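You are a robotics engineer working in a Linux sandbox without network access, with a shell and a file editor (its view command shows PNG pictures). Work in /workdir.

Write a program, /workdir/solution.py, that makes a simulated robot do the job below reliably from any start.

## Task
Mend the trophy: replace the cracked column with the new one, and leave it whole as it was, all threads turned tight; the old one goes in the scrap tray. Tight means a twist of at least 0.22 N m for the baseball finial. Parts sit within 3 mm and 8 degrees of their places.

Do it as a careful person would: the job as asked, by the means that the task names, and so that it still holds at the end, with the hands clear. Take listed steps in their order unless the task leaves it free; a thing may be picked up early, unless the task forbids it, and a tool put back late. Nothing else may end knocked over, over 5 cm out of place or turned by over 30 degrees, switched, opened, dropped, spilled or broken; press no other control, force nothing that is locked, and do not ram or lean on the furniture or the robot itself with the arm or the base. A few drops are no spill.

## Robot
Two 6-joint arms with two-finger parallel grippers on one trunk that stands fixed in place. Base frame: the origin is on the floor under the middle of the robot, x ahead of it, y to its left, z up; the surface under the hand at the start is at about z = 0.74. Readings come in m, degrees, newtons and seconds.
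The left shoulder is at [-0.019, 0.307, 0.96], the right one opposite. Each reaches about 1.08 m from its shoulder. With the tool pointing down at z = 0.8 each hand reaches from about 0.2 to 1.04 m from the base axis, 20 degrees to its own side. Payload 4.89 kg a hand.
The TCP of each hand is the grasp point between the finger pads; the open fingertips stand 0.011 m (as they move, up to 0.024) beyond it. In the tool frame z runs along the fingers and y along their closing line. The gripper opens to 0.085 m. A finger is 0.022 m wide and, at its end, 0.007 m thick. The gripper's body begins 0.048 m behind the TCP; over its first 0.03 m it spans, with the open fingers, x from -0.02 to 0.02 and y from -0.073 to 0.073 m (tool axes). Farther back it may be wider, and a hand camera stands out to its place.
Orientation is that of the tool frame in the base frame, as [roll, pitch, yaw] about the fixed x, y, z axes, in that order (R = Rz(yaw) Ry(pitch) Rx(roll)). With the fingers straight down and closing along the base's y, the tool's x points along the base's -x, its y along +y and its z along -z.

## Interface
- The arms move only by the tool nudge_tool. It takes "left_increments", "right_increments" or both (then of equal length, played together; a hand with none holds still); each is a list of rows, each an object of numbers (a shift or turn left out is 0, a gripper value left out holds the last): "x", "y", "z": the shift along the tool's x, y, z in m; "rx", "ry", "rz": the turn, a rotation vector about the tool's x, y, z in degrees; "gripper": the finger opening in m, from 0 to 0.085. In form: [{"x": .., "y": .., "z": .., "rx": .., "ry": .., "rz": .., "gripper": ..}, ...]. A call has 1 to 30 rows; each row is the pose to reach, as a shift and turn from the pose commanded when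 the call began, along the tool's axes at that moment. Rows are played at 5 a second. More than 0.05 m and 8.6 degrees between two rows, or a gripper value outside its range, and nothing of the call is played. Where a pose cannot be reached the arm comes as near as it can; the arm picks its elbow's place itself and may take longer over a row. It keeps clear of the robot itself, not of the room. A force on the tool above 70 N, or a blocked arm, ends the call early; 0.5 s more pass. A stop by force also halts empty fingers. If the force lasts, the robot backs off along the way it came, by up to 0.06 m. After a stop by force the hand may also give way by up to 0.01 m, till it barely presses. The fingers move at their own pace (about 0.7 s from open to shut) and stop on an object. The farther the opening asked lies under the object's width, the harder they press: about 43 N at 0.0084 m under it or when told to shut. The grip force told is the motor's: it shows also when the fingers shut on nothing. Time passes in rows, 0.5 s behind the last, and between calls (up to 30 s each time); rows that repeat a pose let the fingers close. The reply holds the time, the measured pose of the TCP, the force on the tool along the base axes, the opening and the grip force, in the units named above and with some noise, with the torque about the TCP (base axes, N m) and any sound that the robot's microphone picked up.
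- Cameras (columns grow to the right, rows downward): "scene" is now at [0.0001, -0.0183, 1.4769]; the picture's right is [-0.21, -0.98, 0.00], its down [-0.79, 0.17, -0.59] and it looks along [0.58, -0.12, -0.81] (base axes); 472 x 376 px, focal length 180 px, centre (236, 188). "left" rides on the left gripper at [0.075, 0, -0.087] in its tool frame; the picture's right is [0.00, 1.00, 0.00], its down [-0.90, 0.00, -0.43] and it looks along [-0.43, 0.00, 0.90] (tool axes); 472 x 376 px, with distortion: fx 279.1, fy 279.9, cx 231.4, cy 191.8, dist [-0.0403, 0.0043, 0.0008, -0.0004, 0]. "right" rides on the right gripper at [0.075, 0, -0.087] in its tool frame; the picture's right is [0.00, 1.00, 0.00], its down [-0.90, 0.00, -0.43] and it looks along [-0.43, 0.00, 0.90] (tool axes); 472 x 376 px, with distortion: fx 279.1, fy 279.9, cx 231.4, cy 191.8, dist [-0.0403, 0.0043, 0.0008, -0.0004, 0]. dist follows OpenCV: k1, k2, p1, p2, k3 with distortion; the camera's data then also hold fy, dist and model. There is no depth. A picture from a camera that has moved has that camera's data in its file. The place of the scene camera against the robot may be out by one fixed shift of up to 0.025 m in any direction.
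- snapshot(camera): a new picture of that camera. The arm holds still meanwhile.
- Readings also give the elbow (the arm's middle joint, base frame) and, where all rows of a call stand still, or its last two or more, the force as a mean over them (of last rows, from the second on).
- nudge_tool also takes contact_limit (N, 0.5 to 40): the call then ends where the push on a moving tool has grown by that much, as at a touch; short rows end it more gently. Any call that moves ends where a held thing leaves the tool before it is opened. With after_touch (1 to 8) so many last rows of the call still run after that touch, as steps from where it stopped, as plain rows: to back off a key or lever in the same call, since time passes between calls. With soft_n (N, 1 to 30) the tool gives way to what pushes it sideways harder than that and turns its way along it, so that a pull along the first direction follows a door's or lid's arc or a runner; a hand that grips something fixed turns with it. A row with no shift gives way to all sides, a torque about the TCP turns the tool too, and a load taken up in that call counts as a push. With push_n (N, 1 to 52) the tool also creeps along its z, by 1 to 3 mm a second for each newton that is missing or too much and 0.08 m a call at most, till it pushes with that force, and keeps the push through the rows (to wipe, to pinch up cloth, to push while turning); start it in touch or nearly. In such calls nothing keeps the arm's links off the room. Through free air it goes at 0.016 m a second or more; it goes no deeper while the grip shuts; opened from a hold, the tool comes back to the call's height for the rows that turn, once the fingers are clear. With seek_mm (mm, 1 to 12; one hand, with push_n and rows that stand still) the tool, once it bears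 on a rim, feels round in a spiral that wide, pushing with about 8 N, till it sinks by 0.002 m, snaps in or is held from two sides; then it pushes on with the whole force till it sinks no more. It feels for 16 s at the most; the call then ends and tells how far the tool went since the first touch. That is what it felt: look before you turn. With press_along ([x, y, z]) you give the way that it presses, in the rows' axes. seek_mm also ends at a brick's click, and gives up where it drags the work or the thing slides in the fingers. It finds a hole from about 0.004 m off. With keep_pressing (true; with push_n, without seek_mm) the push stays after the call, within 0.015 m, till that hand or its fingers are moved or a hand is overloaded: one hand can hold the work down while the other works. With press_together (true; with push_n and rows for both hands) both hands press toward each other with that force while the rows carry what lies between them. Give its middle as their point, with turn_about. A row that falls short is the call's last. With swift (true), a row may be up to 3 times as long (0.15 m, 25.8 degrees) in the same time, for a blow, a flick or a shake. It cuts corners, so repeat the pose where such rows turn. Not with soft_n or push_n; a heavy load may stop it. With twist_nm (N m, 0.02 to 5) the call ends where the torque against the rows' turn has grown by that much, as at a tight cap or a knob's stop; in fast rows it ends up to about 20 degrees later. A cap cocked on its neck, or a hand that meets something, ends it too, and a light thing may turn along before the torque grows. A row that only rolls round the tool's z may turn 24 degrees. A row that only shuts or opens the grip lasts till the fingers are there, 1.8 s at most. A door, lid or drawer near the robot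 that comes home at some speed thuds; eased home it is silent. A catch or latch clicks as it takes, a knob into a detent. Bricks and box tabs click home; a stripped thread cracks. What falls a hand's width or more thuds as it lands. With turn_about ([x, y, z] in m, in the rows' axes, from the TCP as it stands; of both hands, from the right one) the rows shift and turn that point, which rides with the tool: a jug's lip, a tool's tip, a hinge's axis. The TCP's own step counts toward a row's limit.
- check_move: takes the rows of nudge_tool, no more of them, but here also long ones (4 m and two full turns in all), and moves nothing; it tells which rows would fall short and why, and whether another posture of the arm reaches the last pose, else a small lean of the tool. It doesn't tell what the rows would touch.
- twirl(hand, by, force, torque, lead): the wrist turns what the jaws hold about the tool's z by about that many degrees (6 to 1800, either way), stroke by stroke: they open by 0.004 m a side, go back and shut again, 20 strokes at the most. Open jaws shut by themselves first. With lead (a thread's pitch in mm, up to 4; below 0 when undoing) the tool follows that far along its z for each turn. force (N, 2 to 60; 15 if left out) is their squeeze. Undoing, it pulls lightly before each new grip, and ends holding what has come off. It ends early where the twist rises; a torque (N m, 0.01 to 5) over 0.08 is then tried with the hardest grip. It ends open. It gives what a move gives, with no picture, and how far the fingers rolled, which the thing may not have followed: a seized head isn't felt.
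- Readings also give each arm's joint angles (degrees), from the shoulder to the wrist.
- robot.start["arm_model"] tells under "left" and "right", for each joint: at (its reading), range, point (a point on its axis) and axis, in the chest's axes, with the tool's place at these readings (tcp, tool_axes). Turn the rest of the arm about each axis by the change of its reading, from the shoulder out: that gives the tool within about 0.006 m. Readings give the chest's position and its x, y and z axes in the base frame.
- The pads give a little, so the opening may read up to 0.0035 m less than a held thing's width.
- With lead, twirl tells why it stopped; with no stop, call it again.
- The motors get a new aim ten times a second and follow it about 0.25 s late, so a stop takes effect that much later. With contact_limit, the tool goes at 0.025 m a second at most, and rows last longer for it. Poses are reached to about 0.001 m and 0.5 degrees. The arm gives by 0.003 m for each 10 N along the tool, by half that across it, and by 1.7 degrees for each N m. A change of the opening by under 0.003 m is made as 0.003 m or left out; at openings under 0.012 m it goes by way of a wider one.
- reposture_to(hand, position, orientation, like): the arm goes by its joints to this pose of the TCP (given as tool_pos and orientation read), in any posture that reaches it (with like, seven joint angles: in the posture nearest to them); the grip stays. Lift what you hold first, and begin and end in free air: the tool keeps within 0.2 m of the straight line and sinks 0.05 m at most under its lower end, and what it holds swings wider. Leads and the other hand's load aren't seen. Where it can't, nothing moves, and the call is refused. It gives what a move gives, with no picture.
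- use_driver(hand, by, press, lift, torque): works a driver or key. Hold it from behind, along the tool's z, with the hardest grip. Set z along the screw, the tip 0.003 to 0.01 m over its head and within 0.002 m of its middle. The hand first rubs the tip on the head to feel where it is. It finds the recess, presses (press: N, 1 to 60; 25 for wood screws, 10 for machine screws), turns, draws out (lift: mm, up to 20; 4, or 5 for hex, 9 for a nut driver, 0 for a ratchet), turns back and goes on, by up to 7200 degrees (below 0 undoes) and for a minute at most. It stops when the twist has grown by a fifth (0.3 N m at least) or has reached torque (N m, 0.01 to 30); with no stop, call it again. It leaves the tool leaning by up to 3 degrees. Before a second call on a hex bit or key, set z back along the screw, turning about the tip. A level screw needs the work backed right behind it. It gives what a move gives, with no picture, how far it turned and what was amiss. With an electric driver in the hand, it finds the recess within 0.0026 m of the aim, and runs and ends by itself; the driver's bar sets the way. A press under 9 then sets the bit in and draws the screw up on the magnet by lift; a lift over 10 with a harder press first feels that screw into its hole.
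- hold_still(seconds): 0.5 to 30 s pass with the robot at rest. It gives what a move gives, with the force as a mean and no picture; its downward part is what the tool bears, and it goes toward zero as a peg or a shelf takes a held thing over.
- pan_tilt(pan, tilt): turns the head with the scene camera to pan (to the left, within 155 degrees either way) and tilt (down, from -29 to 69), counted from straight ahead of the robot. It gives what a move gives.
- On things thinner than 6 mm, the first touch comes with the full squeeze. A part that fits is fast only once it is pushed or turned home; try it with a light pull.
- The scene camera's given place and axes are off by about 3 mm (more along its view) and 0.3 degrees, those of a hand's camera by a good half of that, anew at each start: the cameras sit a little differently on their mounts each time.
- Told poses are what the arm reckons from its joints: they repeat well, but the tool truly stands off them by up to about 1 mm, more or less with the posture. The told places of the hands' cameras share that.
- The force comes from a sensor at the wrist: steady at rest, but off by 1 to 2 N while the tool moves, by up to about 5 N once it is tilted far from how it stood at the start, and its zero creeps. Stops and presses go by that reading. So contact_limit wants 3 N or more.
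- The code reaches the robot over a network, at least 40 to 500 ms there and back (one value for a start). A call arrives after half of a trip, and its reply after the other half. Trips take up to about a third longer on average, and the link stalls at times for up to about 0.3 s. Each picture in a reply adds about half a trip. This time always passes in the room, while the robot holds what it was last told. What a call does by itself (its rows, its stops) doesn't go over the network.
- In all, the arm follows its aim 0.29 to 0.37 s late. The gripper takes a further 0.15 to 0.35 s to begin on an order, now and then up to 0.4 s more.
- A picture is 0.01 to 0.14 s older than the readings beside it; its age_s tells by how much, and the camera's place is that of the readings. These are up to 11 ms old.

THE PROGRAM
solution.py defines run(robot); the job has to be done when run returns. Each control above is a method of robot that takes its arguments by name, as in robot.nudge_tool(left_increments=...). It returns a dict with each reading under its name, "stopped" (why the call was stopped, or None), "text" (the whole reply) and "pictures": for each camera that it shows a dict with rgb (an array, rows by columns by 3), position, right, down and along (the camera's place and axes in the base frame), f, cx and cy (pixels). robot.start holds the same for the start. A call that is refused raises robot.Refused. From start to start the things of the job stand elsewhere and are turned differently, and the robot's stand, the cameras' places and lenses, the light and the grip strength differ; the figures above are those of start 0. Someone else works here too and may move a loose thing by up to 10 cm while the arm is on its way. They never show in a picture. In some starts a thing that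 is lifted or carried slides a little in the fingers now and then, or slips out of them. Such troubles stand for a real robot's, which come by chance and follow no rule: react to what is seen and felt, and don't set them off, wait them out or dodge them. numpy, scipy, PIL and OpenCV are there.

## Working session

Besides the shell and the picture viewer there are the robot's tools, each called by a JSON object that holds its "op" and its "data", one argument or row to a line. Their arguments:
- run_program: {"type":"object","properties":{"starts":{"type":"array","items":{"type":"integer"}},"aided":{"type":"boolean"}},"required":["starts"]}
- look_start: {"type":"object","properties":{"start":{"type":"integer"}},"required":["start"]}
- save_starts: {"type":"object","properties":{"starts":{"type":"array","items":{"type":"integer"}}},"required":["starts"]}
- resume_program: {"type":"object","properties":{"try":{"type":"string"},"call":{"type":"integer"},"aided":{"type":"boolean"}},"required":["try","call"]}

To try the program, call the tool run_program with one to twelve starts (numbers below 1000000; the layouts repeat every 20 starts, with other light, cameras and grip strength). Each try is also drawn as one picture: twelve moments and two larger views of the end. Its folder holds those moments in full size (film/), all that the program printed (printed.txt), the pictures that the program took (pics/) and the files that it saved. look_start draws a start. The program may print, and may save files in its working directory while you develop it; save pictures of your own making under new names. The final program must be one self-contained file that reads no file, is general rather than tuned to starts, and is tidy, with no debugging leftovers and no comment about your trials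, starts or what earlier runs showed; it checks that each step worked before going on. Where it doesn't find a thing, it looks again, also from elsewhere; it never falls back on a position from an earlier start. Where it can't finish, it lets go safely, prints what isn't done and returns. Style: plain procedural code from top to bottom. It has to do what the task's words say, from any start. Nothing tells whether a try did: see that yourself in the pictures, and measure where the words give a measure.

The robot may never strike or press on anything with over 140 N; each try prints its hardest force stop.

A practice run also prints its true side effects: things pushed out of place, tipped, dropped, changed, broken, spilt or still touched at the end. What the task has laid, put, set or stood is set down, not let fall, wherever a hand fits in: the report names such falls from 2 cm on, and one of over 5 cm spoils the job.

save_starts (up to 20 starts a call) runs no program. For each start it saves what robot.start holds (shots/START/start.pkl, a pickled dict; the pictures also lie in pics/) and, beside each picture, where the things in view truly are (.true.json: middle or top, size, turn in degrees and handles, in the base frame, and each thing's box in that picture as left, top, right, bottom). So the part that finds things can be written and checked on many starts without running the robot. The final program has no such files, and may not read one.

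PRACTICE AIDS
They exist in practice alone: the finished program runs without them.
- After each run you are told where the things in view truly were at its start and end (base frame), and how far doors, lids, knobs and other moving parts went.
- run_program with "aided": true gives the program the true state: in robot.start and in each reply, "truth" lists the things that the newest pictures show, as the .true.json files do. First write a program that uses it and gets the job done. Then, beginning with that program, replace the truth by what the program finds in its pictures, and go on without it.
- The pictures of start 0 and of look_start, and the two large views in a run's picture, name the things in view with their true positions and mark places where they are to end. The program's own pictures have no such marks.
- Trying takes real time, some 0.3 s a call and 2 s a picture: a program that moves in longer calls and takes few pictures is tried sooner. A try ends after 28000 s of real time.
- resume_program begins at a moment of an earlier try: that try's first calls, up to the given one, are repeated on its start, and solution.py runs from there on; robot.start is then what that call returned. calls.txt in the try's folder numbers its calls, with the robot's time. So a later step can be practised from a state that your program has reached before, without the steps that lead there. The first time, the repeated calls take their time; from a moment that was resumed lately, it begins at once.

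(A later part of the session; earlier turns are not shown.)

```bash
cd /workdir; cat src/55_grip.py src/20_kin.py
```

```text
# ---------------------------------------------------------------- choosing grips and places

def grid_of(*values):
    return np.array(list(product(*values)), float).T


def poses_at(point, heading, lean=0.0, bank=0.0):
    return np.stack(np.broadcast_arrays(*point, heading, lean, bank), -1).astype(float)


def way_back(poses):
    """The step from each pose back to where the hand's straight approach to it begins."""
    return -APPROACH * frame(poses)[1][..., 2]


def usual_grips(thing):
    """Poses in which the hand holds an upright part by its rim, and what speaks against each."""
    shape = thing.shape
    turns = np.arange(0.0, 360.0, 10)
    askew = np.abs(wrap(turns, 180)) * (thing.name == URN)  # the urn's handles belong between the fingers
    turns, askew = turns[askew < 35], askew[askew < 35]
    headings = bearing(thing.axes[:, 0]) + turns
    a, tip = np.radians(shape.lean), finger_reach(shape.width - 0.003)
    below = tip * np.cos(a) + 0.011 * np.sin(a)
    ahead = tip * np.sin(a) - 0.011 * np.cos(a) + 0.0055 if shape.lean else 0.0
    poses = shifted(poses_at(thing.foot, headings, shape.lean), (shape.hold + below) * UP - ahead * flat(headings))
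    from_behind = (thing.name == URN and URN not in S.stack) * (np.abs(wrap(turns)) > 90)
    return poses, 12 * askew + 150 * from_behind


def other_grips(thing, lengthwise):
    """The same for a part that lies in any way: grips across its axis, by which it can be stood up,
    or along its axis, by which it can only be moved."""
    shape = thing.shape
    around, lean, depth, aside = grid_of(range(0, 360, 12), [0] if lengthwise else range(-180, 180, 10),
                                         (0.005, 0.011, 0.018), (-0.005, 0, 0.005))
    axes = thing.axes @ frame(poses_at(np.zeros(3), around, lean, 90.0 * lengthwise))[1]
    width, height = (shape.height, shape.height / 2) if lengthwise else (shape.width, shape.waist)
    position = (thing.foot + height * thing.axes[:, 2] + aside[:, None] * axes[..., 0]
                - (finger_reach(width - 0.003) - depth)[:, None] * axes[..., 2])
    keep = axes[:, 2, 2] < -0.3
    poses, lean, depth, aside = pose_of(position[keep], axes[keep]), lean[keep], depth[keep], aside[keep]
    lean = wrap(lean, 180 if shape.two_faced else 360)
    stood = np.clip(lean, *LEANS)
    sine, cosine = np.sin(np.radians(stood)), np.cos(np.radians(stood))
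    corner = height - depth * cosine - 0.011 * np.abs(sine) - aside * sine
    cost = (400 + 1500 * lengthwise + 10 * np.abs(lean - stood) + 6000 * np.maximum(0.001 - corner, 0)
            + 4000 * (0.018 - depth + np.abs(aside)) + np.abs(poses[:, 5]) + 0.01 * poses[:, 4] ** 2)
    return poses, cost


def fits_round(poses, thing, width, opening):
    """Which grips keep the hand above the table, and the fingers off the urn's handles."""
    position, axes = frame(poses)
    spheres = np.vstack([hand_spheres(width), hand_spheres(opening)])
    fine = (position[:, 2:] + axes[:, 2] @ spheres[:, :3].T - spheres[:, 3]).min(1) > TABLE - 0.0005
    if thing.name == URN:
        x, y, z = np.einsum("pki,pij->jpk", thing.foot + HANDLES @ thing.axes.T - position[:, None], axes)
        fine &= ~((np.abs(x) < 0.0155) & (np.abs(y) > width / 2 - 0.006) & (z < finger_reach(width) + 0.004)).any(1)
    return fine


def plan_grip(thing):
    """The best grip on a loose part: its pose, the part's width in it, the opening to come with,
    and whether it is the usual one. None if the fingers cannot get at the part."""
    shape, plans = thing.shape, []
    kinds = [(usual_grips(thing), shape.width, True)] * bool(tilt(thing) < 4)
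    kinds += [(other_grips(thing, False), shape.width, False), (other_grips(thing, True), shape.height, False)]
    for (poses, cost), width, usual in kinds:
        for spare, extra in ((0.026, 0), (0.01, 60)):
            opening = min(width + spare, 0.085)
            fine = np.flatnonzero(fits_round(poses, thing, width, opening))
            fine = fine[np.argsort(cost[fine])[:400]]
            if len(fine):
                best, total = choose(poses[fine], way_back(poses[fine]), opening, [thing.name], cost[fine])
                plans.append((total + extra, poses[fine[best]], width, opening, usual))
        if plans and min(plan[0] for plan in plans) < 400:
            break
    cost, *plan = min(plans, key=lambda plan: plan[0], default=[UNFIT])
    LOG("plan_grip", thing.name, cost, *plan)
    return plan if cost < UNFIT else None


def carry_poses(point, headings):
    """Poses that have the held part as upright as the hand can hold it, with its underside at a point."""
    x, y, z = S.held.axes[:, 2]
    lean, bank = np.clip(np.degrees(np.arctan2(-x, -z)), *LEANS), np.degrees(np.arcsin(np.clip(y, -1, 1)))
    lean, bank = (lean, bank) if abs(bank) < 45 else (0.0, 0.0)
    thing = in_hand(*frame([0, 0, 0, 0, lean, bank]))
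    ahead, left, _ = middle(thing)
    lowest = underside(thing)
    if thing.name == URN:
        lowest = min(lowest, thing.foot[2] + (HANDLES @ thing.axes[2]).min() - 0.003)
    return shifted(poses_at(point, headings, lean, bank),
                   -ahead * flat(headings) - left * flat(headings + 90) - lowest * UP)


def wide():
    return min(S.grip_width + 0.028, 0.085)


def placing(spot):
    """The best heading for setting the held part down at a spot, and its cost."""
    headings = np.arange(0.0, 360.0, 10.0)
    poses = carry_poses(spot, headings)
    best, cost = choose(poses, way_back(poses), wide())
    return headings[best], cost


def parking_place():
    """A free spot for the held part: near the trophy, easy to reach and well away from the table's edge."""
    spots = table_grid(0.02).reshape(-1, 3)
    gap = np.minimum(distance(spots + 0.01 * UP, ["table"]), inland(spots))
    reach = np.linalg.norm((spots - S.arm.base)[:, :2], axis=1)
    cost = (np.linalg.norm(spots[:, :2] - S.trophy[:2], axis=1) + 5 * np.maximum(0.11 - gap, 0) + 10 * (gap < 0.06)
            + 2 * np.maximum(np.abs(reach - 0.56) - 0.1, 0) + 2 * np.maximum(0.16 - inland(spots), 0))
    for pose in S.blocked:
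        cost += 0.3 * (np.linalg.norm(spots - pose[:3], axis=1) < 0.1)
    def effort(i):
        heading, setting = placing(spots[i])
        poses, taking = usual_grips(body(S.held.name, spots[i], turned(heading)))
        return 500 * cost[i] + setting + choose(poses, way_back(poses), wide(), cost=taking)[1]
    best = min(np.argsort(cost)[:90:2], key=effort)
    if gap[best] < 0.06 or placing(spots[best])[1] >= UNFIT:
        raise Trouble(f"there is no free place on the table for the {S.held.name}")
    return spots[best]


def viewpoint(spot, distances, anew=False):
    """A pose from which the hand's camera has a clear sight of a spot; anew, from another side than now."""
    heading, lean, far = grid_of(range(0, 360, 20), (-20, 0, 20), distances)
    poses = poses_at(spot, heading, lean)
    axes = frame(poses)[1]
    poses = shifted(poses, -far[:, None] * axes[..., 2])
    sight = spot + np.linspace(0.05, 1, 16)[:, None, None] * (poses[:, :3] + axes @ S.camera[0] - spot)
    cost = 600 * far + 0.7 * np.abs(lean - (20 if min(distances) < 0.2 else 0))
    cost += 2000 * np.maximum(0.025 - distance(sight, ["table"]), 0).sum(0)
    cost += 3 * anew * np.maximum(100 - np.abs(wrap(heading - pose_of(*S.aim)[3])), 0)
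    best, cost = choose(poses, np.zeros(3), 0.085, cost=cost)
    return poses[best] if cost < UNFIT else None


# ---------------------------------------------------------------- the arm and the room it needs

FINGERS_DOWN = np.diag([-1.0, 1.0, -1.0])


def frame(pose):
    """Position and tool axes of a pose (x, y, z, heading, lean, bank). The fingers point down and lean
    toward the heading, with the camera behind them; bank tips their closing line out of the level."""
    pose = np.asarray(pose, float)
    angles = pose[..., [3, 5, 4]].reshape(-1, 3) * [1, 1, -1]
    axes = Rotation.from_euler("ZXY", angles, degrees=True).as_matrix() @ FINGERS_DOWN
    return pose[..., :3], axes.reshape(pose.shape[:-1] + (3, 3))


def pose_of(position, axes):
    heading, bank, lean = Rotation.from_matrix(axes @ FINGERS_DOWN).as_euler("ZXY", degrees=True).T
    return np.concatenate([position, np.stack([heading, -lean, bank], -1)], -1)


def finger_reach(width):
    """How far the fingertips stand beyond the TCP at an opening."""
    return np.sqrt(0.0571 ** 2 - (width / 2 - 0.0049) ** 2) - 0.032


def measure_arm(start):
    model = start["arm_model"]["right"]
    p = np.array(model["point"]) + start["chest position"]
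    tcp = np.array(model["tcp"]) + start["chest position"]
    n = np.array(model["axis"][1])
    return SimpleNamespace(
        base=p[0], upper=np.linalg.norm(np.cross(p[3] - p[1], n)), fore=np.linalg.norm(np.cross(p[4] - p[3], n)),
        side=(p[5] - p[0]) @ n, wrist=abs((p[6] - p[5]) @ model["axis"][5]), tool=abs((tcp - p[5]) @ model["axis"][6]))


def arm_at(poses):
    """For each pose: room left to the arm's own limits (m), the wrist's roll, and points of the arm."""
    arm = S.arm
    p, axes = frame(poses)
    hand = p - arm.tool * axes[..., 2]
    out = hand - arm.base
    radius = np.maximum(np.hypot(out[..., 0], out[..., 1]), arm.side + 1e-6)
    swing = bearing(out) - np.degrees(np.arcsin(arm.side / radius))
    ahead, side = flat(swing), flat(swing + 90)
    link = unit(np.cross(axes[..., 2], side))
    roll = np.degrees(np.arctan2(-(link * axes[..., 1]).sum(-1), -(link * axes[..., 0]).sum(-1)))
    wrist = hand - arm.wrist * link - arm.side * side
    reach = np.linalg.norm(wrist - arm.base, axis=-1)
    forward = ((wrist - arm.base) * ahead).sum(-1)
    rise = np.arctan2(wrist[..., 2] - arm.base[2], forward)
    rise = rise + np.arccos(np.clip((arm.upper ** 2 + reach ** 2 - arm.fore ** 2) / (2 * arm.upper * reach), -1, 1))
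    elbow = arm.base + arm.upper * (ahead * np.cos(rise)[..., None] + UP * np.sin(rise)[..., None])
    shoulder = arm.base + arm.side * side
    camera = p + axes @ np.array([0.08, 0.0, -0.1])
    knuckle = hand - arm.wrist * link
    left_arm = [np.linalg.norm(q[..., :2] - [0.06, 0.25], axis=-1) - 0.26 for q in (hand, knuckle, camera)]
    room = np.min([reach - 0.195, arm.upper + arm.fore - 0.04 - reach, forward - 0.14,
                   np.linalg.norm(hand - shoulder, axis=-1) - 0.24,
                   np.linalg.norm(camera - shoulder, axis=-1) - 0.25, *left_arm], axis=0)
    points = np.stack([hand, knuckle, wrist, wrist + 0.25 * (elbow - wrist)], -2)
    return room, -roll, points


def hand_spheres(opening):
    """Spheres (x, y, z, radius) in the tool frame that cover the gripper and its camera."""
    tip, half = finger_reach(opening), opening / 2
    side = [(x, half + 0.0035, tip - back, 0.0055) for x in (-0.007, 0.007) for back in (0.004, 0.013)]
    side += [(0, half + 0.006, tip - 0.026, 0.013), (0, half + 0.010, tip - 0.050, 0.020),
             (0, half / 2 + 0.032, -0.070, 0.022)]
    behind = [(0, 0, -0.07, 0.028), (0, 0, -0.11, 0.04), (0, 0, -0.15, 0.045), (0, 0, -0.195, 0.05),
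              (0.08, 0, -0.098, 0.028), (0.045, 0, -0.12, 0.025)]
    return np.array(side + [(x, -y, z, r) for x, y, z, r in side] + behind)


def load_spheres():
    """The same for the part in the hand."""
    thing = S.held
    points = [circle(radius, height, 8) for radius in (0.004, thing.shape.width / 2 - 0.005)
              for height in (0.006, thing.shape.height - 0.006)]
    points = thing.foot + np.vstack(points + [HANDLES] * (thing.name == URN)) @ thing.axes.T
    return np.column_stack([points, np.full(len(points), 0.006)])


def solid_distance(*gaps):
    """Distance to a solid, from the distances beyond its faces."""
    gaps = np.array(gaps)
    return np.linalg.norm(np.maximum(gaps, 0), axis=0) + np.minimum(gaps.max(0), 0)


def box_gaps(points, place, size):
    """Distances beyond the sides and the top of a box that stands on the table at (x, y, yaw)."""
    local = (points - [place[0], place[1], TABLE]) @ turned(place[2])
    return np.abs(local[..., 0]) - size[0] / 2, np.abs(local[..., 1]) - size[1] / 2, local[..., 2] - size[2]


def inland(points):
    """How far points lie inside the table's edge."""
    return -np.maximum(*box_gaps(points, S.table, TOP)[:2])


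def body_distance(points, thing):
    if thing.shape is None:
        return solid_distance(*box_gaps(points, S.trophy, BASE))
    x, y, z = np.moveaxis((points - thing.foot) @ thing.axes, -1, 0)
    half = thing.shape.height / 2
    gap = solid_distance(np.hypot(x, y) - thing.shape.width / 2, np.abs(z - half) - half)
    if thing.name == URN:
        gap = np.minimum(gap, solid_distance(np.abs(x) - 0.046, np.abs(y) - 0.005, np.abs(z - 0.025) - 0.014))
    return gap


def distance(points, ignore=()):
    """Distance from points to the nearest of the table, the things known on it, the walls behind it and
    to its right, and the robot's stand."""
    x, y, z = np.moveaxis(points, -1, 0)
    things = list(S.loose.values()) + ([] if S.trophy is None or "trophy" in ignore else trophy_bodies())
    gaps = [body_distance(points, thing) for thing in things if thing.name not in ignore]
    gaps += [z - TABLE + ("table" in ignore), solid_distance(x - 0.17, z - 0.81)]
    if S.table is not None:
        gaps += [S.table[0] + TOP[0] / 2 + 0.03 - x, y - S.table[1] + TOP[1] / 2 + 0.2]
    if S.leaflet is not None:
        back = flat(S.leaflet[2] + 90)
        foot = np.append(S.leaflet[:2], TABLE) - LEAFLET[1] / 2 * back
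        gaps.append(np.maximum(solid_distance(*box_gaps(points, S.leaflet, LEAFLET)),
                               (points - foot) @ unit(UP - 1.9 * back)))
    if S.tray is not None and "tray" not in ignore:
        along, across, above = box_gaps(points, S.tray, TRAY)
        gaps.append(solid_distance(np.abs(np.maximum(along, across) + 0.004) - 0.004, above))
    return np.min(gaps, axis=0)


def clearance(poses, opening, ignore=(), loaded=False):
    """For each pose: the least gap between the arm, with its load, and the things around it."""
    p, axes = frame(poses)
    spheres = np.vstack([hand_spheres(opening)] + ([load_spheres()] if loaded else []))
    points = p[..., None, :] + np.einsum("...ij,kj->...ki", axes, spheres[:, :3])
    gap = (distance(points, ignore) - spheres[:, 3]).min(-1)
    return np.minimum(gap, (distance(arm_at(poses)[2]) - 0.068).min(-1))


def near_mishap(poses):
    """For each pose: how near (0 to 1) it is to one in which something went wrong."""
    gaps = poses[..., None, :] - np.reshape(S.blocked, (-1, 6))
    far = np.hypot(np.linalg.norm(gaps[..., :3], axis=-1) / 0.08, np.linalg.norm(wrap(gaps[..., 3:]), axis=-1) / 60)
    return (1 - far).max(-1, initial=0)
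```

```bash
cd /workdir; cat src/30_move.py src/40_see.py
```

```text
# ---------------------------------------------------------------- moving

def told_pose(hand="right"):
    turn = Rotation.from_euler("xyz", S.reply[hand + "_orientation"], degrees=True)
    return np.array(S.reply[hand + "_tool_pos"], float), turn.as_matrix()


def wrist_roll():
    return S.reply["right_joint angles"][6]


def row(shift=(0, 0, 0), turn=(0, 0, 0), opening=None):
    values = dict(zip(("x", "y", "z", "rx", "ry", "rz"), map(float, [*shift, *turn])))
    if opening is not None:
        values["gripper"] = float(opening)
    return values


def play(rows, **options):
    """Plays rows with the right hand, keeps track of its commanded pose and notices a part that has
    slipped out. Gives the stop, if any."""
    position, axes = S.aim
    try:
        S.reply = S.robot.nudge_tool(right_increments=rows, **options)
    except S.robot.Refused as refusal:
        raise Trouble(f"a move was refused ({refusal})")
    shift = axes @ [rows[-1][k] for k in ("x", "y", "z")]
    turn = Rotation.from_rotvec([rows[-1][k] for k in ("rx", "ry", "rz")], degrees=True)
    told, told_axes = told_pose()
    short = "out of reach" in S.reply["text"]
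    if short:
        S.aim = told, told_axes
    elif not S.reply["stopped"]:
        S.aim = position + shift, axes @ turn.as_matrix()
    elif turn.magnitude() < 1e-3 and np.linalg.norm(np.cross(told - position, unit(shift))) < 0.002:
        S.aim = position + unit(shift) * ((told - position) @ unit(shift)), axes
    else:
        S.aim = told, told_axes
    LOG_PLAY(rows, options)
    if S.held and S.reply["right_gripper_width"] < S.grip_width - 0.007:
        S.fallen, S.held = S.held.name, None
        raise Trouble(f"the {S.fallen} slipped out of the fingers")
    if short:
        raise Trouble("the arm fell short of a pose")
    return S.reply["stopped"]


def follow(poses, opening=None, **options):
    """Goes through poses, one a row."""
    for first in range(0, len(poses), 30):
        position, axes = S.aim
        rows = [row(axes.T @ (p - position), Rotation.from_matrix(axes.T @ a).as_rotvec(degrees=True), opening)
                for p, a in zip(*frame(poses[first:first + 30]))]
        if play(rows, **options):
            return S.reply["stopped"]
    return None


def shift_by(shift, step=0.02, **options):
    """A straight move along the base's axes."""
    local = S.aim[1].T @ shift
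    count = int(np.clip(np.ceil(np.linalg.norm(local) / step), 1, 30))
    return play([row(local * (i + 1) / count) for i in range(count)], **options)


def feel(shift, limit, slack=0.001, step=0.004):
    """A straight move that ends where the hand meets something. Gives the length of the way left."""
    way, goal, left = unit(shift), told_pose()[0] + shift, np.linalg.norm(shift)
    for _ in range(8):
        stopped = shift_by(left * way, step, contact_limit=limit)
        before, left = left, (goal - told_pose()[0]) @ way
        if not stopped or left < slack or left > before - 0.001:
            break
    return left


def roll_by(angle, sink=0.0, step=23.5, **options):
    count = int(np.ceil(abs(angle) / step))
    return play([row((0, 0, sink * (i + 1) / count), (0, 0, angle * (i + 1) / count)) for i in range(count)], **options)


def take_reading():
    """Lets the measured pose correct the reckoning of the commanded one, which drifts."""
    told, told_axes = told_pose()
    drift = Rotation.from_matrix(S.aim[1].T @ told_axes).as_rotvec()
    S.aim = S.aim[0] + 0.4 * (told - S.aim[0]), S.aim[1] @ Rotation.from_rotvec(0.4 * drift).as_matrix()


def trim(position):
    """A short, exact move to a position."""
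    take_reading()
    if np.linalg.norm(position - S.aim[0]) > 0.0004:
        shift_by(position - S.aim[0], 0.01)


def close_to(width):
    """Shuts the fingers on something of a known width; tells whether it is there."""
    play([row(opening=width - 0.012)] * 2)
    S.grip_width = S.reply["right_gripper_width"]
    return abs(S.grip_width - width + 0.002) < 0.005


def open_to(opening):
    S.held = None
    play([row(opening=opening)])


def leg(a, b):
    """Poses from a to b, in steps that fit a row. A load is carried slowly."""
    level, upright = (0.015, 0.03) if S.held else (0.045, 0.045)
    count = np.ceil(max(np.linalg.norm((b - a)[:3] / [level, level, upright]),
                        np.linalg.norm((b - a)[3:]) * (1 + max(abs(a[5]), abs(b[5])) / 100) / 8, 1e-6))
    return a + np.outer(np.arange(1, count + 1) / count, b - a)


def route(goal, opening):
    """The best clear way to a pose: the quickest, and with a load also low and well over the table."""
    here, goal, loaded = pose_of(*S.aim), np.array(goal, float), bool(S.held)
    rolls, swings = arm_at(np.array([here, goal]))[1], bearing(np.array([here, goal])[:, :3] - S.arm.base)
    turn = swings[1] - swings[0] - rolls[1] + rolls[0]
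    goal[3] = here[3] + turn + wrap(goal[3] - here[3] - turn)  # the way round that the wrist allows
    aside = flat(bearing(goal - here) + 90)
    outward = flat(bearing((here + goal)[:3] / 2 - S.arm.base))
    paths = [leg(here, goal)]
    for rise, share, bulge in product((0, 0.04, 0.08, 0.14, 0.2, 0.26, 0.34, 0.42), (0, 0.25, 0.5, 0.75, 1),
                                      (0 * aside, 0.11 * aside, -0.11 * aside, 0.17 * outward)):
        first, second = np.maximum([here[2], goal[2]], min(here[2], goal[2]) + rise)
        between = here + share * (goal - here) + np.r_[bulge, 0, 0, 0]
        corners = [here] + [np.r_[p[:2], z, p[3:]] for p, z in
                            ((here, first), (between, first), (between, second), (goal, second), (goal, goal[2]))]
        legs = [leg(a, b) for a, b in zip(corners, corners[1:]) if np.abs(b - a).max() > 1e-6] or paths[:1]
        if max(first, second) < 1.32:
            paths.append(np.vstack([np.vstack([poses, poses[-1:]]) for poses in legs])[:-1])
    def effort(path):
        risk = path[:, 2] - TABLE + 2 * np.maximum(0.12 - inland(path[:, :3]), 0) if loaded else 0
        return (1 + 20 * risk + 20 * near_mishap(path)).sum()
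    paths.sort(key=effort)
    ends = clearance(np.array([here, goal]), opening, loaded=loaded) - 0.002
    best, least = None, np.inf
    for path in paths:
        room, roll, _ = arm_at(path)
        gone, left = [np.linalg.norm(path[:, :3] - end[:3], axis=1) for end in (here, goal)]
        wanted = np.minimum(0.03, np.minimum(ends[0] + 0.2 * gone, ends[1] + 0.2 * left))
        lack = max((wanted - clearance(path, opening, loaded=loaded)).max(), -0.012 - room.min(), 0)
        lack += (np.abs(np.diff(roll)) > 90).any()
        if lack < least - 0.002:
            best, least = path, lack
        if least < 0.002:
            break
    LOG("route", len(best), least)
    if least > 0.03:
        S.blocked.append(goal)
        raise Trouble("the arm has no clear way")
    return best


def travel(goal, opening=None):
    """Goes to a pose through free air."""
    if follow(route(goal, max(opening or 0, S.reply["right_gripper_width"])), opening):
        raise Trouble(f"the arm was stopped on its way ({S.reply['stopped']})")
    take_reading()


def shifted(poses, shift):
    return np.concatenate([poses[..., :3] + shift, poses[..., 3:]], -1)


def upright_pose(position, roll):
    """The pose with the fingers straight down and the wrist at a given roll."""
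    return np.r_[position, arm_at(np.r_[position, 0, 0, 0])[1] - roll, 0, 0]


def choose(poses, ways, opening, ignore=(), cost=0.0):
    """Which of some poses is the best to reach, each coming from a step along its way, and at what cost."""
    paths = np.array([shifted(poses, share * ways) for share in np.linspace(0, 1, 4)])
    room, roll, _ = arm_at(paths)
    room, roll = room.min(0), roll[0]
    gap = clearance(paths, opening, ("table", *ignore)).min(0)
    cost = (cost + 3000 * np.maximum(0.04 - gap, 0) + 30000 * np.maximum(0.01 - gap, 0)
            + 1000 * np.maximum(0.03 - room, 0) + 1e5 * np.maximum(-room, 0) + 0.1 * np.abs(roll)
            + 0.1 * np.abs(roll - wrist_roll()) + 400 * near_mishap(paths).max(0)
            + UNFIT * ((gap < 0.0005) | (room < -0.01) | (np.abs(roll) > 168)))
    return cost.argmin(), cost.min()


# ---------------------------------------------------------------- pictures

def project(view, points):
    """Pixels at which points of the base frame show."""
    local = (points - view.position) @ view.axes
    xy = local[..., :2] / np.maximum(local[..., 2:], 1e-3)
    x, y = xy[..., 0], xy[..., 1]
    k1, k2, p1, p2, k3 = view.dist
    r2 = np.minimum(x * x + y * y, 3.0)
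    gain = 1 + r2 * (k1 + r2 * (k2 + r2 * k3))
    bent = [x * gain + 2 * p1 * x * y + p2 * (r2 + 2 * x * x), y * gain + p1 * (r2 + 2 * y * y) + 2 * p2 * x * y]
    return np.stack(bent, -1) * view.focal + view.centre


def sample(image, pixels):
    shape = pixels.shape[:-1]
    count = int(np.prod(shape))
    at = np.zeros((-(-count // 512) * 512, 2), np.float32)
    at[:count] = np.clip(pixels.reshape(-1, 2), -9, 9999)
    values = cv2.remap(image, at.reshape(-1, 512, 2), None, cv2.INTER_LINEAR)
    return values.reshape((-1,) + image.shape[2:])[:count].reshape(shape + image.shape[2:])


def ramp(values, low, high):
    return np.clip((values - low) / (high - low), 0, 1).astype(np.float32)


def table_grid(step):
    """Points on the table's top; before its place is known, on the part that is always ahead of the robot."""
    low, high = ((0.3, -0.65), (0.8, 0.4)) if S.table is None else (S.table - TOP / 2, S.table + TOP / 2)
    x, y = np.meshgrid(np.arange(low[0], high[0], step), np.arange(low[1], high[1], step), indexing="ij")
    return np.stack([x, y, np.full_like(x, TABLE)], -1)


def remount(view, change):
    view.position = view.position + view.axes @ change[:3]
    view.axes = view.axes @ Rotation.from_rotvec(change[3:]).as_matrix()


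def camera_of(picture):
    axes = np.array([picture["right"], picture["down"], picture["along"]], float).T
    return np.array(picture["position"], float), Rotation.from_matrix(axes).as_matrix()


def make_view(reply, camera):
    """A picture with its camera, and with maps of the colours as judged against the table's colour."""
    picture = reply["pictures"][camera]
    position, axes = camera_of(picture)
    view = SimpleNamespace(
        position=position, axes=axes, focal=np.array([picture["f"], picture.get("fy", picture["f"])]),
        centre=np.array([picture["cx"], picture["cy"]]), dist=np.array(picture.get("dist", np.zeros(5)), float),
        size=np.array(picture["rgb"].shape[1::-1]), tool=None)
    if camera == "right":
        view.tool = np.array(reply["right_tool_pos"]), axes @ S.camera[1].T
        view.opening = reply["right_gripper_width"]
        view.position = view.tool[0] + view.tool[1] @ S.camera[0]
        remount(view, S.mounting)
    blurred = cv2.GaussianBlur(picture["rgb"].astype(np.float32), (0, 0), 0.8)
    r, g, b = np.moveaxis(blurred, -1, 0)
    view.smooth = np.dstack([blurred.mean(-1), 0.8 * (r - b), r - g])
    r, g, b = np.moveaxis(np.log(blurred + 8), -1, 0)
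    tones = np.dstack([r - b, r - g, (r + g + b) / 3])
    if camera not in S.table_tone:
        top = table_grid(0.015)
        top = top if S.table is None else top[(distance(top, ["table"]) > 0.08) & (inland(top) > 0.06)]
        seen = sample(tones, project(view, top)).reshape(-1, 3)
        seen = seen[seen[:, 2] > 0] if seen.any() else tones.reshape(-1, 3)
        S.table_tone[camera] = np.median(seen[seen[:, 2] > np.percentile(seen[:, 2], 80) - 0.5], axis=0)
    warm, rosy, light = np.moveaxis(tones - S.table_tone[camera], -1, 0)
    red = ramp(rosy - 0.5 * warm, 0.15, 0.35) * ramp(warm, 0.1, 0.3)
    gold = ramp(warm, 0.2, 0.5) * (1 - red)
    view.maps = {
        "red": red,
        "gold": gold,
        "blue": ramp(-warm, 0.35, 0.7),
        "dark": ramp(-light - 0.8 * warm - 0.3 * rosy, 0.45, 0.75) * (1 - gold),
        "white": ramp(-warm, 0.03, 0.15) * ramp(warm, -0.55, -0.35) * ramp(light, -0.8, -0.5),
        "table": ramp(-np.abs(warm), -0.16, -0.10) * ramp(-np.abs(rosy), -0.10, -0.06) * ramp(light, -0.7, -0.5)}
    return view


def look(camera="right"):
    reply = S.robot.snapshot(camera=camera)
    LOG_LOOK(camera, reply)
    return make_view({**S.reply, **reply}, camera)


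def match(view, template, xs, ys, yaws):
    """The place (x, y, yaw) where a template of coloured points fits best, and how well."""
    x, y = np.meshgrid(xs, ys, indexing="ij")
    origins = np.stack([x, y, np.full_like(x, TABLE)], -1).reshape(-1, 1, 3)
    best = None, -np.inf
    for yaw in yaws:
        score = sum(weight * sample(view.maps[colour], project(view, origins + points @ turned(yaw).T)).mean(-1)
                    for colour, weight, points in template)
        if score.max() > best[1]:
            best = np.append(origins[score.argmax(), 0, :2], yaw), score.max()
    return best


def match_near(view, template, place, radius, turn):
    steps = np.linspace(-1, 1, 9)
    return match(view, template, place[0] + radius * steps, place[1] + radius * steps,
                 place[2] + turn * steps if turn else place[2:])


def find_leaflet(view):
    def rim(margin):
        low = [(u, margin) for u in np.linspace(-0.19, 0.19, 11)]
        sides = [(s * (LEAFLET[0] / 2 - margin), v) for s in (-1, 1) for v in np.linspace(0.02, 0.12, 4)]
        u, v = np.array(low + sides).T
        return np.stack([u, -LEAFLET[1] / 2 + 0.59 * v, 0.81 * v], -1)
    def template(margin):
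        return [("white", 1, rim(margin)), ("table", 0.5, rim(-margin)), ("white", -0.5, rim(-margin))]
    place, _ = match(view, template(0.025), np.arange(0.45, 1.05, 0.02), np.arange(-0.7, 0.5, 0.025),
                     np.arange(-135, -44, 9))
    place, _ = match_near(view, template(0.012), place, 0.03, 9)
    place, score = match_near(view, template(0.006), place, 0.012, 4)
    return place if score > 0.6 else None


def find_tray(view):
    def template(margin):
        inner, outer = [rectangle(*(TRAY[:2] + 2 * m), 0.02) for m in (-margin, margin)]
        return [("red", 1, inner), ("red", -1, outer)]
    grid = table_grid(0.02)
    redness = cv2.blur(sample(view.maps["red"], project(view, grid + 0.02 * UP)), (6, 6))
    x, y, _ = grid.reshape(-1, 3)[redness.argmax()]
    results = []
    for yaw in (0.0, 45.0, 90.0, 135.0):
        place = x, y, yaw
        for margin, radius, turn in ((0.02, 0.04, 20), (0.01, 0.016, 12), (0.006, 0.006, 6)):
            place, score = match_near(view, template(margin), place, radius, turn)
        results.append((score, place))
    score, place = max(results, key=lambda result: result[0])
    return place if score > 0.5 else None


def find_trophy(view):
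    upper = np.vstack([circle(0.012, h, 4) for h in (0.18, 0.195, 0.215, 0.238)])
    slab = np.vstack([circle(0.035, BASE[2], 6), circle(0.045, BASE[2], 6)])
    template = [("gold", 1, upper), ("white", 0.7, slab), ("dark", 0.3, circle(0.01, 0.07, 4)),
                ("gold", -0.5, circle(0.06, 0.235, 8))]
    place, _ = match(view, template, np.arange(0.25, 0.9, 0.012), np.arange(-0.7, 0.5, 0.012), [0.0])
    def outline(margin):
        inner, outer = [rectangle(*(BASE[:2] + 2 * m), 0.025, 7) for m in (-margin, margin)]
        return template + [("white", 1.5, inner), ("white", -1.5, outer)]
    place, _ = match_near(view, outline(0.012), place, 0.016, 80)
    place, _ = match_near(view, outline(0.008), place, 0.008, 16)
    return place if match_near(view, template, place, 0.0, 0)[1] > 0.9 else None


def find_table(view):
    """The place of the table's top, by its near and left edges."""
    def template(margin):
        near = np.array([(-TOP[0] / 2, y, 0) for y in np.linspace(-0.3, 0.6, 24)])
        left = np.array([(x, TOP[1] / 2, 0) for x in np.linspace(-0.32, -0.02, 12)])
        return [("table", side, edge + side * margin * flat(inward))
                for edge, inward in ((near, 0), (left, -90)) for side in (1, -1)]
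    place, _ = match(view, template(0.02), np.arange(0.45, 0.8, 0.015), np.arange(-0.45, 0.2, 0.015), [0.0])
    place, score = match_near(view, template(0.008), place, 0.02, 0)
    return place if score > 0.8 else None
```

```bash
cd /workdir; cat src/45_fit.py src/90_dev.py v2.py x12.py ed.py
```

```text
# ---------------------------------------------------------------- fitting the parts' shapes to pictures

def lathe_lines(shape, eye):
    """Points on the outline and creases of a round solid seen from a point of its own frame:
    places, tangents, outward directions and whether they are on the outline."""
    far = np.hypot(eye[0], eye[1])
    r, z, nr1, nz1, nr2, nz2, drawn, angle = shape.rings
    toward = far * np.cos(np.radians(angle - bearing(eye))) - r
    faces1, faces2 = nr1 * toward + nz1 * (eye[2] - z) > 0, nr2 * toward + nz2 * (eye[2] - z) > 0
    keep = (faces1 != faces2) | (faces1 & (drawn > 0))
    out = flat(angle)
    rings = [r[:, None] * out + z[:, None] * UP, flat(angle + 90),
             (nr1 + nr2)[:, None] * out + (nz1 + nz2)[:, None] * UP, (faces1 != faces2) & (r > 0.007)]
    r, z, nr, nz, side = shape.walls
    cosine = (r - nz * (eye[2] - z) / nr) / max(far, 1e-6)
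    out = flat(bearing(eye) + side * np.degrees(np.arccos(np.clip(cosine, -1, 1))))
    walls = [r[:, None] * out + z[:, None] * UP, nr[:, None] * UP - nz[:, None] * out,
             nr[:, None] * out + nz[:, None] * UP, r > 0]
    return [np.concatenate([a[keep], b[np.abs(cosine) < 1]]) for a, b in zip(rings, walls)]


def base_lines(eye):
    """The same for the marble base: the edges of its top."""
    points = rectangle(*BASE, 22)
    out = np.repeat([[0, -1, 0], [0, 1, 0], [-1, 0, 0], [1, 0, 0]], 22, axis=0).astype(float)
    return points, np.cross(UP, out), out + UP, ((eye - points) * out).sum(1) < 0


def covered(points, eye, bodies):
    """Which points lie behind one of the bodies."""
    ray = unit(eye - points)
    hidden = np.zeros(len(points), bool)
    for thing in bodies:
        shape = thing.shape
        heights, radius = ([0, BASE[2]], 0.08) if shape is None else (shape.heights, shape.width / 2)
        size = np.hypot(radius, np.ptp(heights) / 2)
        start, way = (points - thing.foot) @ thing.axes, ray @ thing.axes
        centre = np.mean(heights) * UP - start
        nearest = (centre * way).sum(1)
        near = (centre ** 2).sum(1) - nearest ** 2 < size ** 2
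        along = nearest[near, None] + np.linspace(-size, size, 36)
        x, y, z = np.moveaxis(start[near, None] + along[..., None] * way[near, None], -1, 0)
        if shape is None:
            depth = np.minimum(BASE[0] / 2 - np.abs(x), BASE[1] / 2 - np.abs(y))
        else:
            depth = np.interp(z, heights, shape.radii) - np.hypot(x, y)
        hidden[near] |= ((depth > 0.0005) & (z > heights[0]) & (z < heights[-1]) & (along > 0.001)).any(1)
    return hidden


def shown(view, points, bodies):
    """Which points are in the picture and hidden neither by bodies nor by the fingers."""
    seen = (np.abs(project(view, points) / view.size - 0.5) < 0.49).all(-1)
    seen &= (points - view.position) @ view.axes[:, 2] > 0.03
    if view.tool is not None:
        eye, local = [(p - view.tool[0]) @ view.tool[1] for p in (view.position, points)]
        tip = finger_reach(view.opening)
        for x in (0.011, 0.0, -0.011):
            share = (x - eye[0]) / np.minimum(local[:, 0] - eye[0], -1e-6)
            cross = eye + share[:, None] * (local - eye)
            inward = np.abs(cross[:, 1]) - view.opening / 2
            seen &= ~((share < 1) & (cross[:, 2] < tip + 0.001) & (inward > 0.0005)
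                      & (inward < 0.009 + 0.6 * (tip - cross[:, 2])))
    seen[seen] = ~covered(points[seen], view.position, bodies)
    return seen


def lines(view, bodies, others):
    """The bodies' lines that a picture should show: places, one pixel's step across them,
    and for each point of an outline the body's number (else -1)."""
    found = []
    for number, thing in enumerate(bodies):
        eye = (view.position - thing.foot) @ thing.axes
        points, tangents, outward, outline = base_lines(eye) if thing.shape is None else lathe_lines(thing.shape, eye)
        across = unit(np.cross(tangents, points - eye))
        across *= np.sign((across * outward).sum(1, keepdims=True) + 1e-12)
        found.append(np.column_stack([thing.foot + points @ thing.axes.T, across @ thing.axes.T,
                                      np.where(outline, number, -1)]))
    found = np.vstack(found)
    found = found[shown(view, found[:, :3], [*bodies, *others])]
    scale = (found[:, :3] - view.position) @ view.axes[:, 2] / view.focal[0]
    return found[:, :3], found[:, 3:6] * scale[:, None], found[:, 6].astype(int)


def edges(view, points, across, reach):
    """For each point: how far (px) across its line the strongest edge lies, and its strength (0 to 1)."""
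    steps = np.arange(-reach - 0.75, reach + 0.76, 0.25)
    colours = sample(view.smooth, project(view, points[:, None] + steps[:, None] * across[:, None]))
    slope = np.linalg.norm(colours[:, 4:] - colours[:, :-4], axis=-1)
    peaks = np.where((slope[:, 1:-1] >= slope[:, 2:]) & (slope[:, 1:-1] > slope[:, :-2]), slope[:, 1:-1], 0)
    steps = steps[3:-3]
    best = (peaks * (1 - 0.6 * (steps / reach) ** 2)).argmax(1)
    rows = np.arange(len(points))
    before, peak, after = slope[rows, best], peaks[rows, best], slope[rows, best + 2]
    fine = np.clip(0.125 * (after - before) / np.maximum(2 * peak - before - after, 1e-6), -0.15, 0.15)
    return steps[best] + fine, ramp(peak / (colours[rows, best + 3, 0] + 30), 0.012, 0.05)


def move_bodies(bodies, shift, turn=(0, 0, 0), pivot=0.0):
    matrix = Rotation.from_rotvec(turn).as_matrix()
    return [body(thing.name, pivot + matrix @ (thing.foot - pivot) + shift, matrix @ thing.axes) for thing in bodies]


def agreement(view, bodies, others, shifts=np.zeros((1, 3)), blur=0.0):
    """For each shift of the bodies: the contrast across their lines, how much of their own colour
    lies just inside their outline, and how much just outside (each 0 to 1)."""
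    points, across, owner = lines(view, bodies, others)
    pick = slice(None, None, len(points) // 200 + 1)
    points, across, owner = points[pick], across[pick], owner[pick]
    colours = np.array([thing.shape.colour if thing.shape else "white" for thing in bodies] + [None])[owner]
    if len(points) < 40 or not colours.any():
        return np.zeros((3, len(shifts)))
    across = across * max(2.0, blur / np.linalg.norm(across, axis=1).mean())
    inner, outer = [project(view, shifts[:, None] + points + side * across) for side in (-1, 1)]
    first, second = sample(view.smooth, inner), sample(view.smooth, outer)
    contrast = ramp(np.linalg.norm(first - second, axis=-1) / (first[..., 0] + 30), 0.02, 0.2)
    within, beyond = [np.hstack([sample(view.maps[c], side[:, colours == c]) for c in set(colours) - {None}])
                      for side in (inner, outer)]
    return np.array([contrast.mean(1), within.mean(1), beyond.mean(1)])


def slide(views, bodies, others, radius, plane=np.eye(3)[:2]):
    """The bodies, shifted within a plane to where they agree best with the pictures, and how well."""
    count = 2 * int(min(radius / 0.0015, 10)) + 1
    shifts = np.array(list(product(np.linspace(-radius, radius, count), repeat=2))) @ plane
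    scores = np.mean([[1, 1, -1] @ agreement(view, bodies, others, shifts, 1.3 * radius / count) for view in views], 0)
    best = (scores - 0.05 * (shifts ** 2).sum(1) / radius ** 2).argmax()
    return move_bodies(bodies, shifts[best]), scores[best]


def fit(views, bodies, others, leeway, axes=np.eye(3), camera_leeway=np.zeros(6)):
    """Moves bodies as one until their lines lie on the edges in the pictures. leeway tells how freely they may
    shift along and turn about the axes. With camera_leeway the hand camera's mounting is corrected too.
    Gives the bodies and the share of their lines that was found."""
    stiffness = (np.r_[leeway, camera_leeway] + 1e-7) ** -2
    pivot = np.mean([thing.foot if thing.shape is None else middle(thing) for thing in bodies], axis=0)
    total, share = np.zeros(12), 0.0
    for reach in (12, 10, 8, 6, 5) * bool(np.any(camera_leeway)) + (4, 3, 2.5, 2, 1.5, 1.5):
        normal, pull, hits = np.diag(stiffness), -total * stiffness, []
        for view in views:
            points, across, _ = lines(view, bodies, others)
            if len(points) < 40:
                continue
            miss, strength = edges(view, points, across, reach)
            rate = across / (across ** 2).sum(1, keepdims=True)
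            jacobian = np.column_stack([rate @ axes, np.cross(points - pivot, rate) @ axes, -rate @ view.axes,
                                        -np.cross(points - view.position, rate) @ view.axes])
            weight = strength * np.maximum(1 - (miss / (reach + 0.2)) ** 2, 0) ** 2
            normal += jacobian.T @ (jacobian * weight[:, None])
            pull += jacobian.T @ (miss * weight)
            hits.append(strength * (np.abs(miss) < 1.0))
        if not hits:
            return bodies, 0.0
        step = np.linalg.solve(normal, pull)
        total, share = total + step, np.concatenate(hits).mean()
        bodies, pivot = move_bodies(bodies, axes @ step[:3], axes @ step[3:6], pivot), pivot + axes @ step[:3]
        if np.any(camera_leeway):
            S.mounting = S.mounting + step[6:]
            for view in views:
                remount(view, step[6:])
    return bodies, share


def best_fit(views, bodies, others, leeway, axes, *rounds):
    """Like fit, but begun from many places: each round lists (shift, turn) from the best fit so far."""
    best = bodies, 0.0
    for jumps in rounds:
        starts = [move_bodies(best[0], shift, turn, middle(best[0][-1])) for shift, turn in jumps]
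        best = max([best] + [fit(views, start, others, leeway, axes) for start in starts], key=lambda result: result[1])
    return best


import pickle as _pickle, time as _time, inspect as _inspect, copy as _copy
_D = SimpleNamespace(n=0, seen={}, t0=_time.time(), calls=0)
def LOG(*a):
    with open("log.txt", "a") as f:
        print(*[np.round(x, 4 if np.abs(x).max(initial=0) < 3 else 1).tolist() if isinstance(x, (np.ndarray, float, np.floating)) else x for x in a], file=f)
def _truth(reply):
    out = []
    for t in reply.get("truth", []):
        if "centre" not in t: continue
        now = (*t["centre"], t["yaw"], t["tilt"])
        if _D.seen.get(t["name"]) != now:
            out.append("%s %s y%s t%s" % (t["name"].split()[-1] if "column" not in t["name"] else t["name"], t["centre"], t["yaw"], t["tilt"]))
        _D.seen[t["name"]] = now
    if out: LOG("      =", "; ".join(out))
def _where():
    names = [f.function for f in _inspect.stack(0)[2:]]
    return ".".join([n for n in names if n not in ("look", "play", "follow", "run", "persist", "<module>", "overviews")][:2][::-1])
def LOG_PLAY(rows, options):
    r = S.reply; _D.calls += 1
    last = {k: round(v, 4) for k, v in rows[-1].items() if abs(v) > 1e-4}
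    LOG("  play", r["clock"], _where(), len(rows), last, options or "", "|", np.round(pose_of(*told_pose())[:3], 4).tolist(), np.round(pose_of(*told_pose())[3:], 1).tolist(), "F", r.get("right_mean force") or r["right_force"],
        "T", r["right_wrist_torque"], "w", r["right_gripper_width"], "j7", r["right_joint angles"][6], "err", (1000 * (told_pose()[0] - S.aim[0])).round(1), "STOP " + r["stopped"] if r["stopped"] else "")
    for l in r["text"].split("\n"):
        if l.strip() and not l.startswith(("chest", "head", "left_", "right_", "clock", "right joints allow", "left joints allow")): LOG("      |", l[:300])
    _truth(r)
def LOG_LOOK(camera, reply):
    _D.n += 1
    name = "%03d_%s_%s_%s" % (_D.n, _where(), camera, (S.held.name if S.held else "none").replace(" ", "-"))
    state = {k: v for k, v in vars(S).items() if k not in ("robot", "reply", "top")}
    state["reply"] = {k: v for k, v in S.reply.items() if k not in ("pictures", "arm_model", "truth")}
    if _D.n < 4 or camera == "scene": state["top"] = getattr(S, "top", None)
    _pickle.dump((reply["pictures"][camera], reply.get("truth"), state), open(name + ".pkl", "wb"))
    LOG("LOOK", name, "real", round(_time.time() - _D.t0), "cpu", round(_time.process_time()))
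    _truth(reply)
"""loader for runs made by the full program (state pickled with each picture)"""
import numpy as np,cv2,pickle,glob,sys,re,os,time,copy
exec(''.join(open(f'/workdir/src/{n}.py').read() for n in ('10_head','20_kin','30_move','40_see','45_fit','50_find','55_grip')))
LOGS=[]
def LOG(*a): LOGS.append(a)
TN={'trophy urn':URN,'baseball finial':FINIAL}
_tab={}
def get(f):
    pic,T,st=pickle.load(open(f,'rb'))
    vars(S).clear(); vars(S).update(st); S.blocked=st.get('blocked',[])
    d=os.path.dirname(f); cam='right' if '_right_' in f else 'scene'
    if 'table' not in st:
        if d not in _tab:
            p,_,s2=pickle.load(open(sorted(glob.glob(d+'/*_scene_*.pkl'))[0],'rb')); _tab[d]=find_table(make_view({'pictures':{'scene':p}},'scene'))
        S.table=_tab[d]
    v=make_view(dict(st['reply'],pictures={cam:pic}),cam); v.rgb=pic['rgb']; v.f=f; v.T={TN.get(t['name'],t['name']):t for t in T or []}
    return v
def draw(v,bodies,others=(),col=(0,255,0),text=None,pad=8):
    p,a,o=lines(v,bodies,others)
    if len(p)==0: return np.zeros((460,460,3),np.uint8)
    px=project(v,p); lo,hi=px.min(0),px.max(0); c=(lo+hi)/2; h=(hi-lo).max()/2+pad
    k=460/(2*h); M=np.array([[-k,0,230+k*c[0]],[0,-k,230+k*c[1]]])
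    im=cv2.warpAffine(np.ascontiguousarray(v.rgb[...,::-1]).astype(np.uint8),M,(460,460),flags=cv2.INTER_CUBIC)
    for q,oo in zip(px@M[:,:2].T+M[:,2],o): cv2.circle(im,(int(round(q[0])),int(round(q[1]))),1,col if oo>=0 else (255,255,0),-1)
    cv2.putText(im,v.f.split('/')[-2][4:]+'/'+v.f.split('/')[-1][:14]+' '+(text or ''),(3,12),0,0.45,(255,255,255),1)
    return im
def sheet(ims,out,cols=4,scale=1.0):
    ims=[cv2.resize(i,None,fx=scale,fy=scale,interpolation=cv2.INTER_AREA) for i in ims]
    while len(ims)%cols: ims.append(np.zeros_like(ims[0]))
    cv2.imwrite(out,np.vstack([np.hstack(ims[k:k+cols]) for k in range(0,len(ims),cols)]))


TRIALS = 5
_mend = mend
_full = [OLD, RING, DISC, RISER, URN, FINIAL]
def scrapped(): return True
def lost_parts(): return [name for name in [NEW] + _full if name not in S.stack and name not in S.loose]
def truth_of(name):
    key = {URN: "trophy urn", FINIAL: "baseball finial"}.get(name, name)
    t = {t["name"]: t for t in S.reply.get("truth", [])}.get(key)
    return (t["centre"], t["tilt"]) if t else None
def mend():
    global WHOLE
    rng = np.random.default_rng(int(abs(S.robot.start["right_tool_pos"][0]) * 1e5) + int(S.robot.start["right_force"][0] * 10) + 50)
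    TEST = [FINIAL, FINIAL, RISER, RISER, URN, DISC, RING, OLD][rng.integers(8)]
    print("TEST", TEST)
    WHOLE = _full[:_full.index(TEST) + 1]
    def upto():
        if S.in_doubt: return regroup, S.in_doubt
        if lost_parts(): return search, lost_parts()[0]
        if S.obstacle: return move_aside, S.obstacle
        if len(S.stack) > len(WHOLE): return clear_away, S.stack[-1]
        if len(S.stack) < len(WHOLE): return mount, WHOLE[len(S.stack)]
        return None, None
    globals()["next_step"] = upto
    _mend()
    S.unwanted = None
    for trial in range(TRIALS):
        where = height = lean = 0
        try:
            unscrew() if TEST == FINIAL else take_off(TEST)
            for _ in range(200):
                where = rng.choice(["base", "base", "part", "leaflet", "tray", "free"])
                if where == "base": spot = seat("cup") + rng.uniform(0.06, 0.1) * flat(rng.uniform(0, 360))
                elif where == "part": spot = list(S.loose.values())[rng.integers(len(S.loose))].foot + 0.04 * flat(rng.uniform(0, 360))
                elif where == "leaflet": spot = np.r_[S.leaflet[:2], 0] - rng.uniform(0.11, 0.15) * flat(S.leaflet[2] + 90) + rng.uniform(-0.2, 0.2) * flat(S.leaflet[2])
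                elif where == "tray": spot = np.r_[S.tray[:2], 0] + rng.uniform(0, 0.12) * flat(rng.uniform(0, 360))
                else: spot = seat("cup") + rng.uniform(0.1, 0.3) * flat(rng.uniform(0, 360))
                spot[2] = TABLE
                height, lean = rng.uniform(0.05, 0.14), rng.choice([-60, -40, 0, 20, 40])
                poses = poses_at(spot + height * UP, np.arange(0, 360, 10.), lean)
                poses = poses[clearance(poses, 0.085, loaded=True) > 0.012]
                if len(poses) and inland(spot) > 0.13:
                    best, cost = choose(poses, 0.03 * UP, 0.085)
                    if cost < 150: break
            travel(poses[best])
            open_to(wide())
            S.reply = {**S.reply, **S.robot.hold_still(seconds=2)}
        except Trouble as t:
            print("setup", t)
        t0 = S.reply["clock"]
        LOG("TRIAL", trial)
        S.spot, S.in_doubt, S.mishaps = told_pose()[0], TEST, S.mishaps + 1
        look(); print("trial", trial, where, round(height, 2), lean, truth_of(TEST))
        _mend()
        print("  back on after", round(S.reply["clock"] - t0), "s")
def sub(f,a,b,n=1):
    f='/workdir/src/'+f if not f.startswith('/') else f
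    s=open(f).read(); assert s.count(a)>=1,(f,a); assert n!=1 or s.count(a)==1,(f,a,s.count(a)); open(f,'w').write(s.replace(a,b))
def func(f,name,text):
    """replaces a top-level function"""
    import re
    f='/workdir/src/'+f; s=open(f).read()
    m=re.search(r'^def '+name+r'\(.*?(?=^def |^# -----|\Z)',s,re.S|re.M); assert m,(f,name)
    tail=m.group(0)[len(m.group(0).rstrip('\n')):]
    open(f,'w').write(s[:m.start()]+(text.strip('\n')+tail if text else '')+s[m.end():])
```

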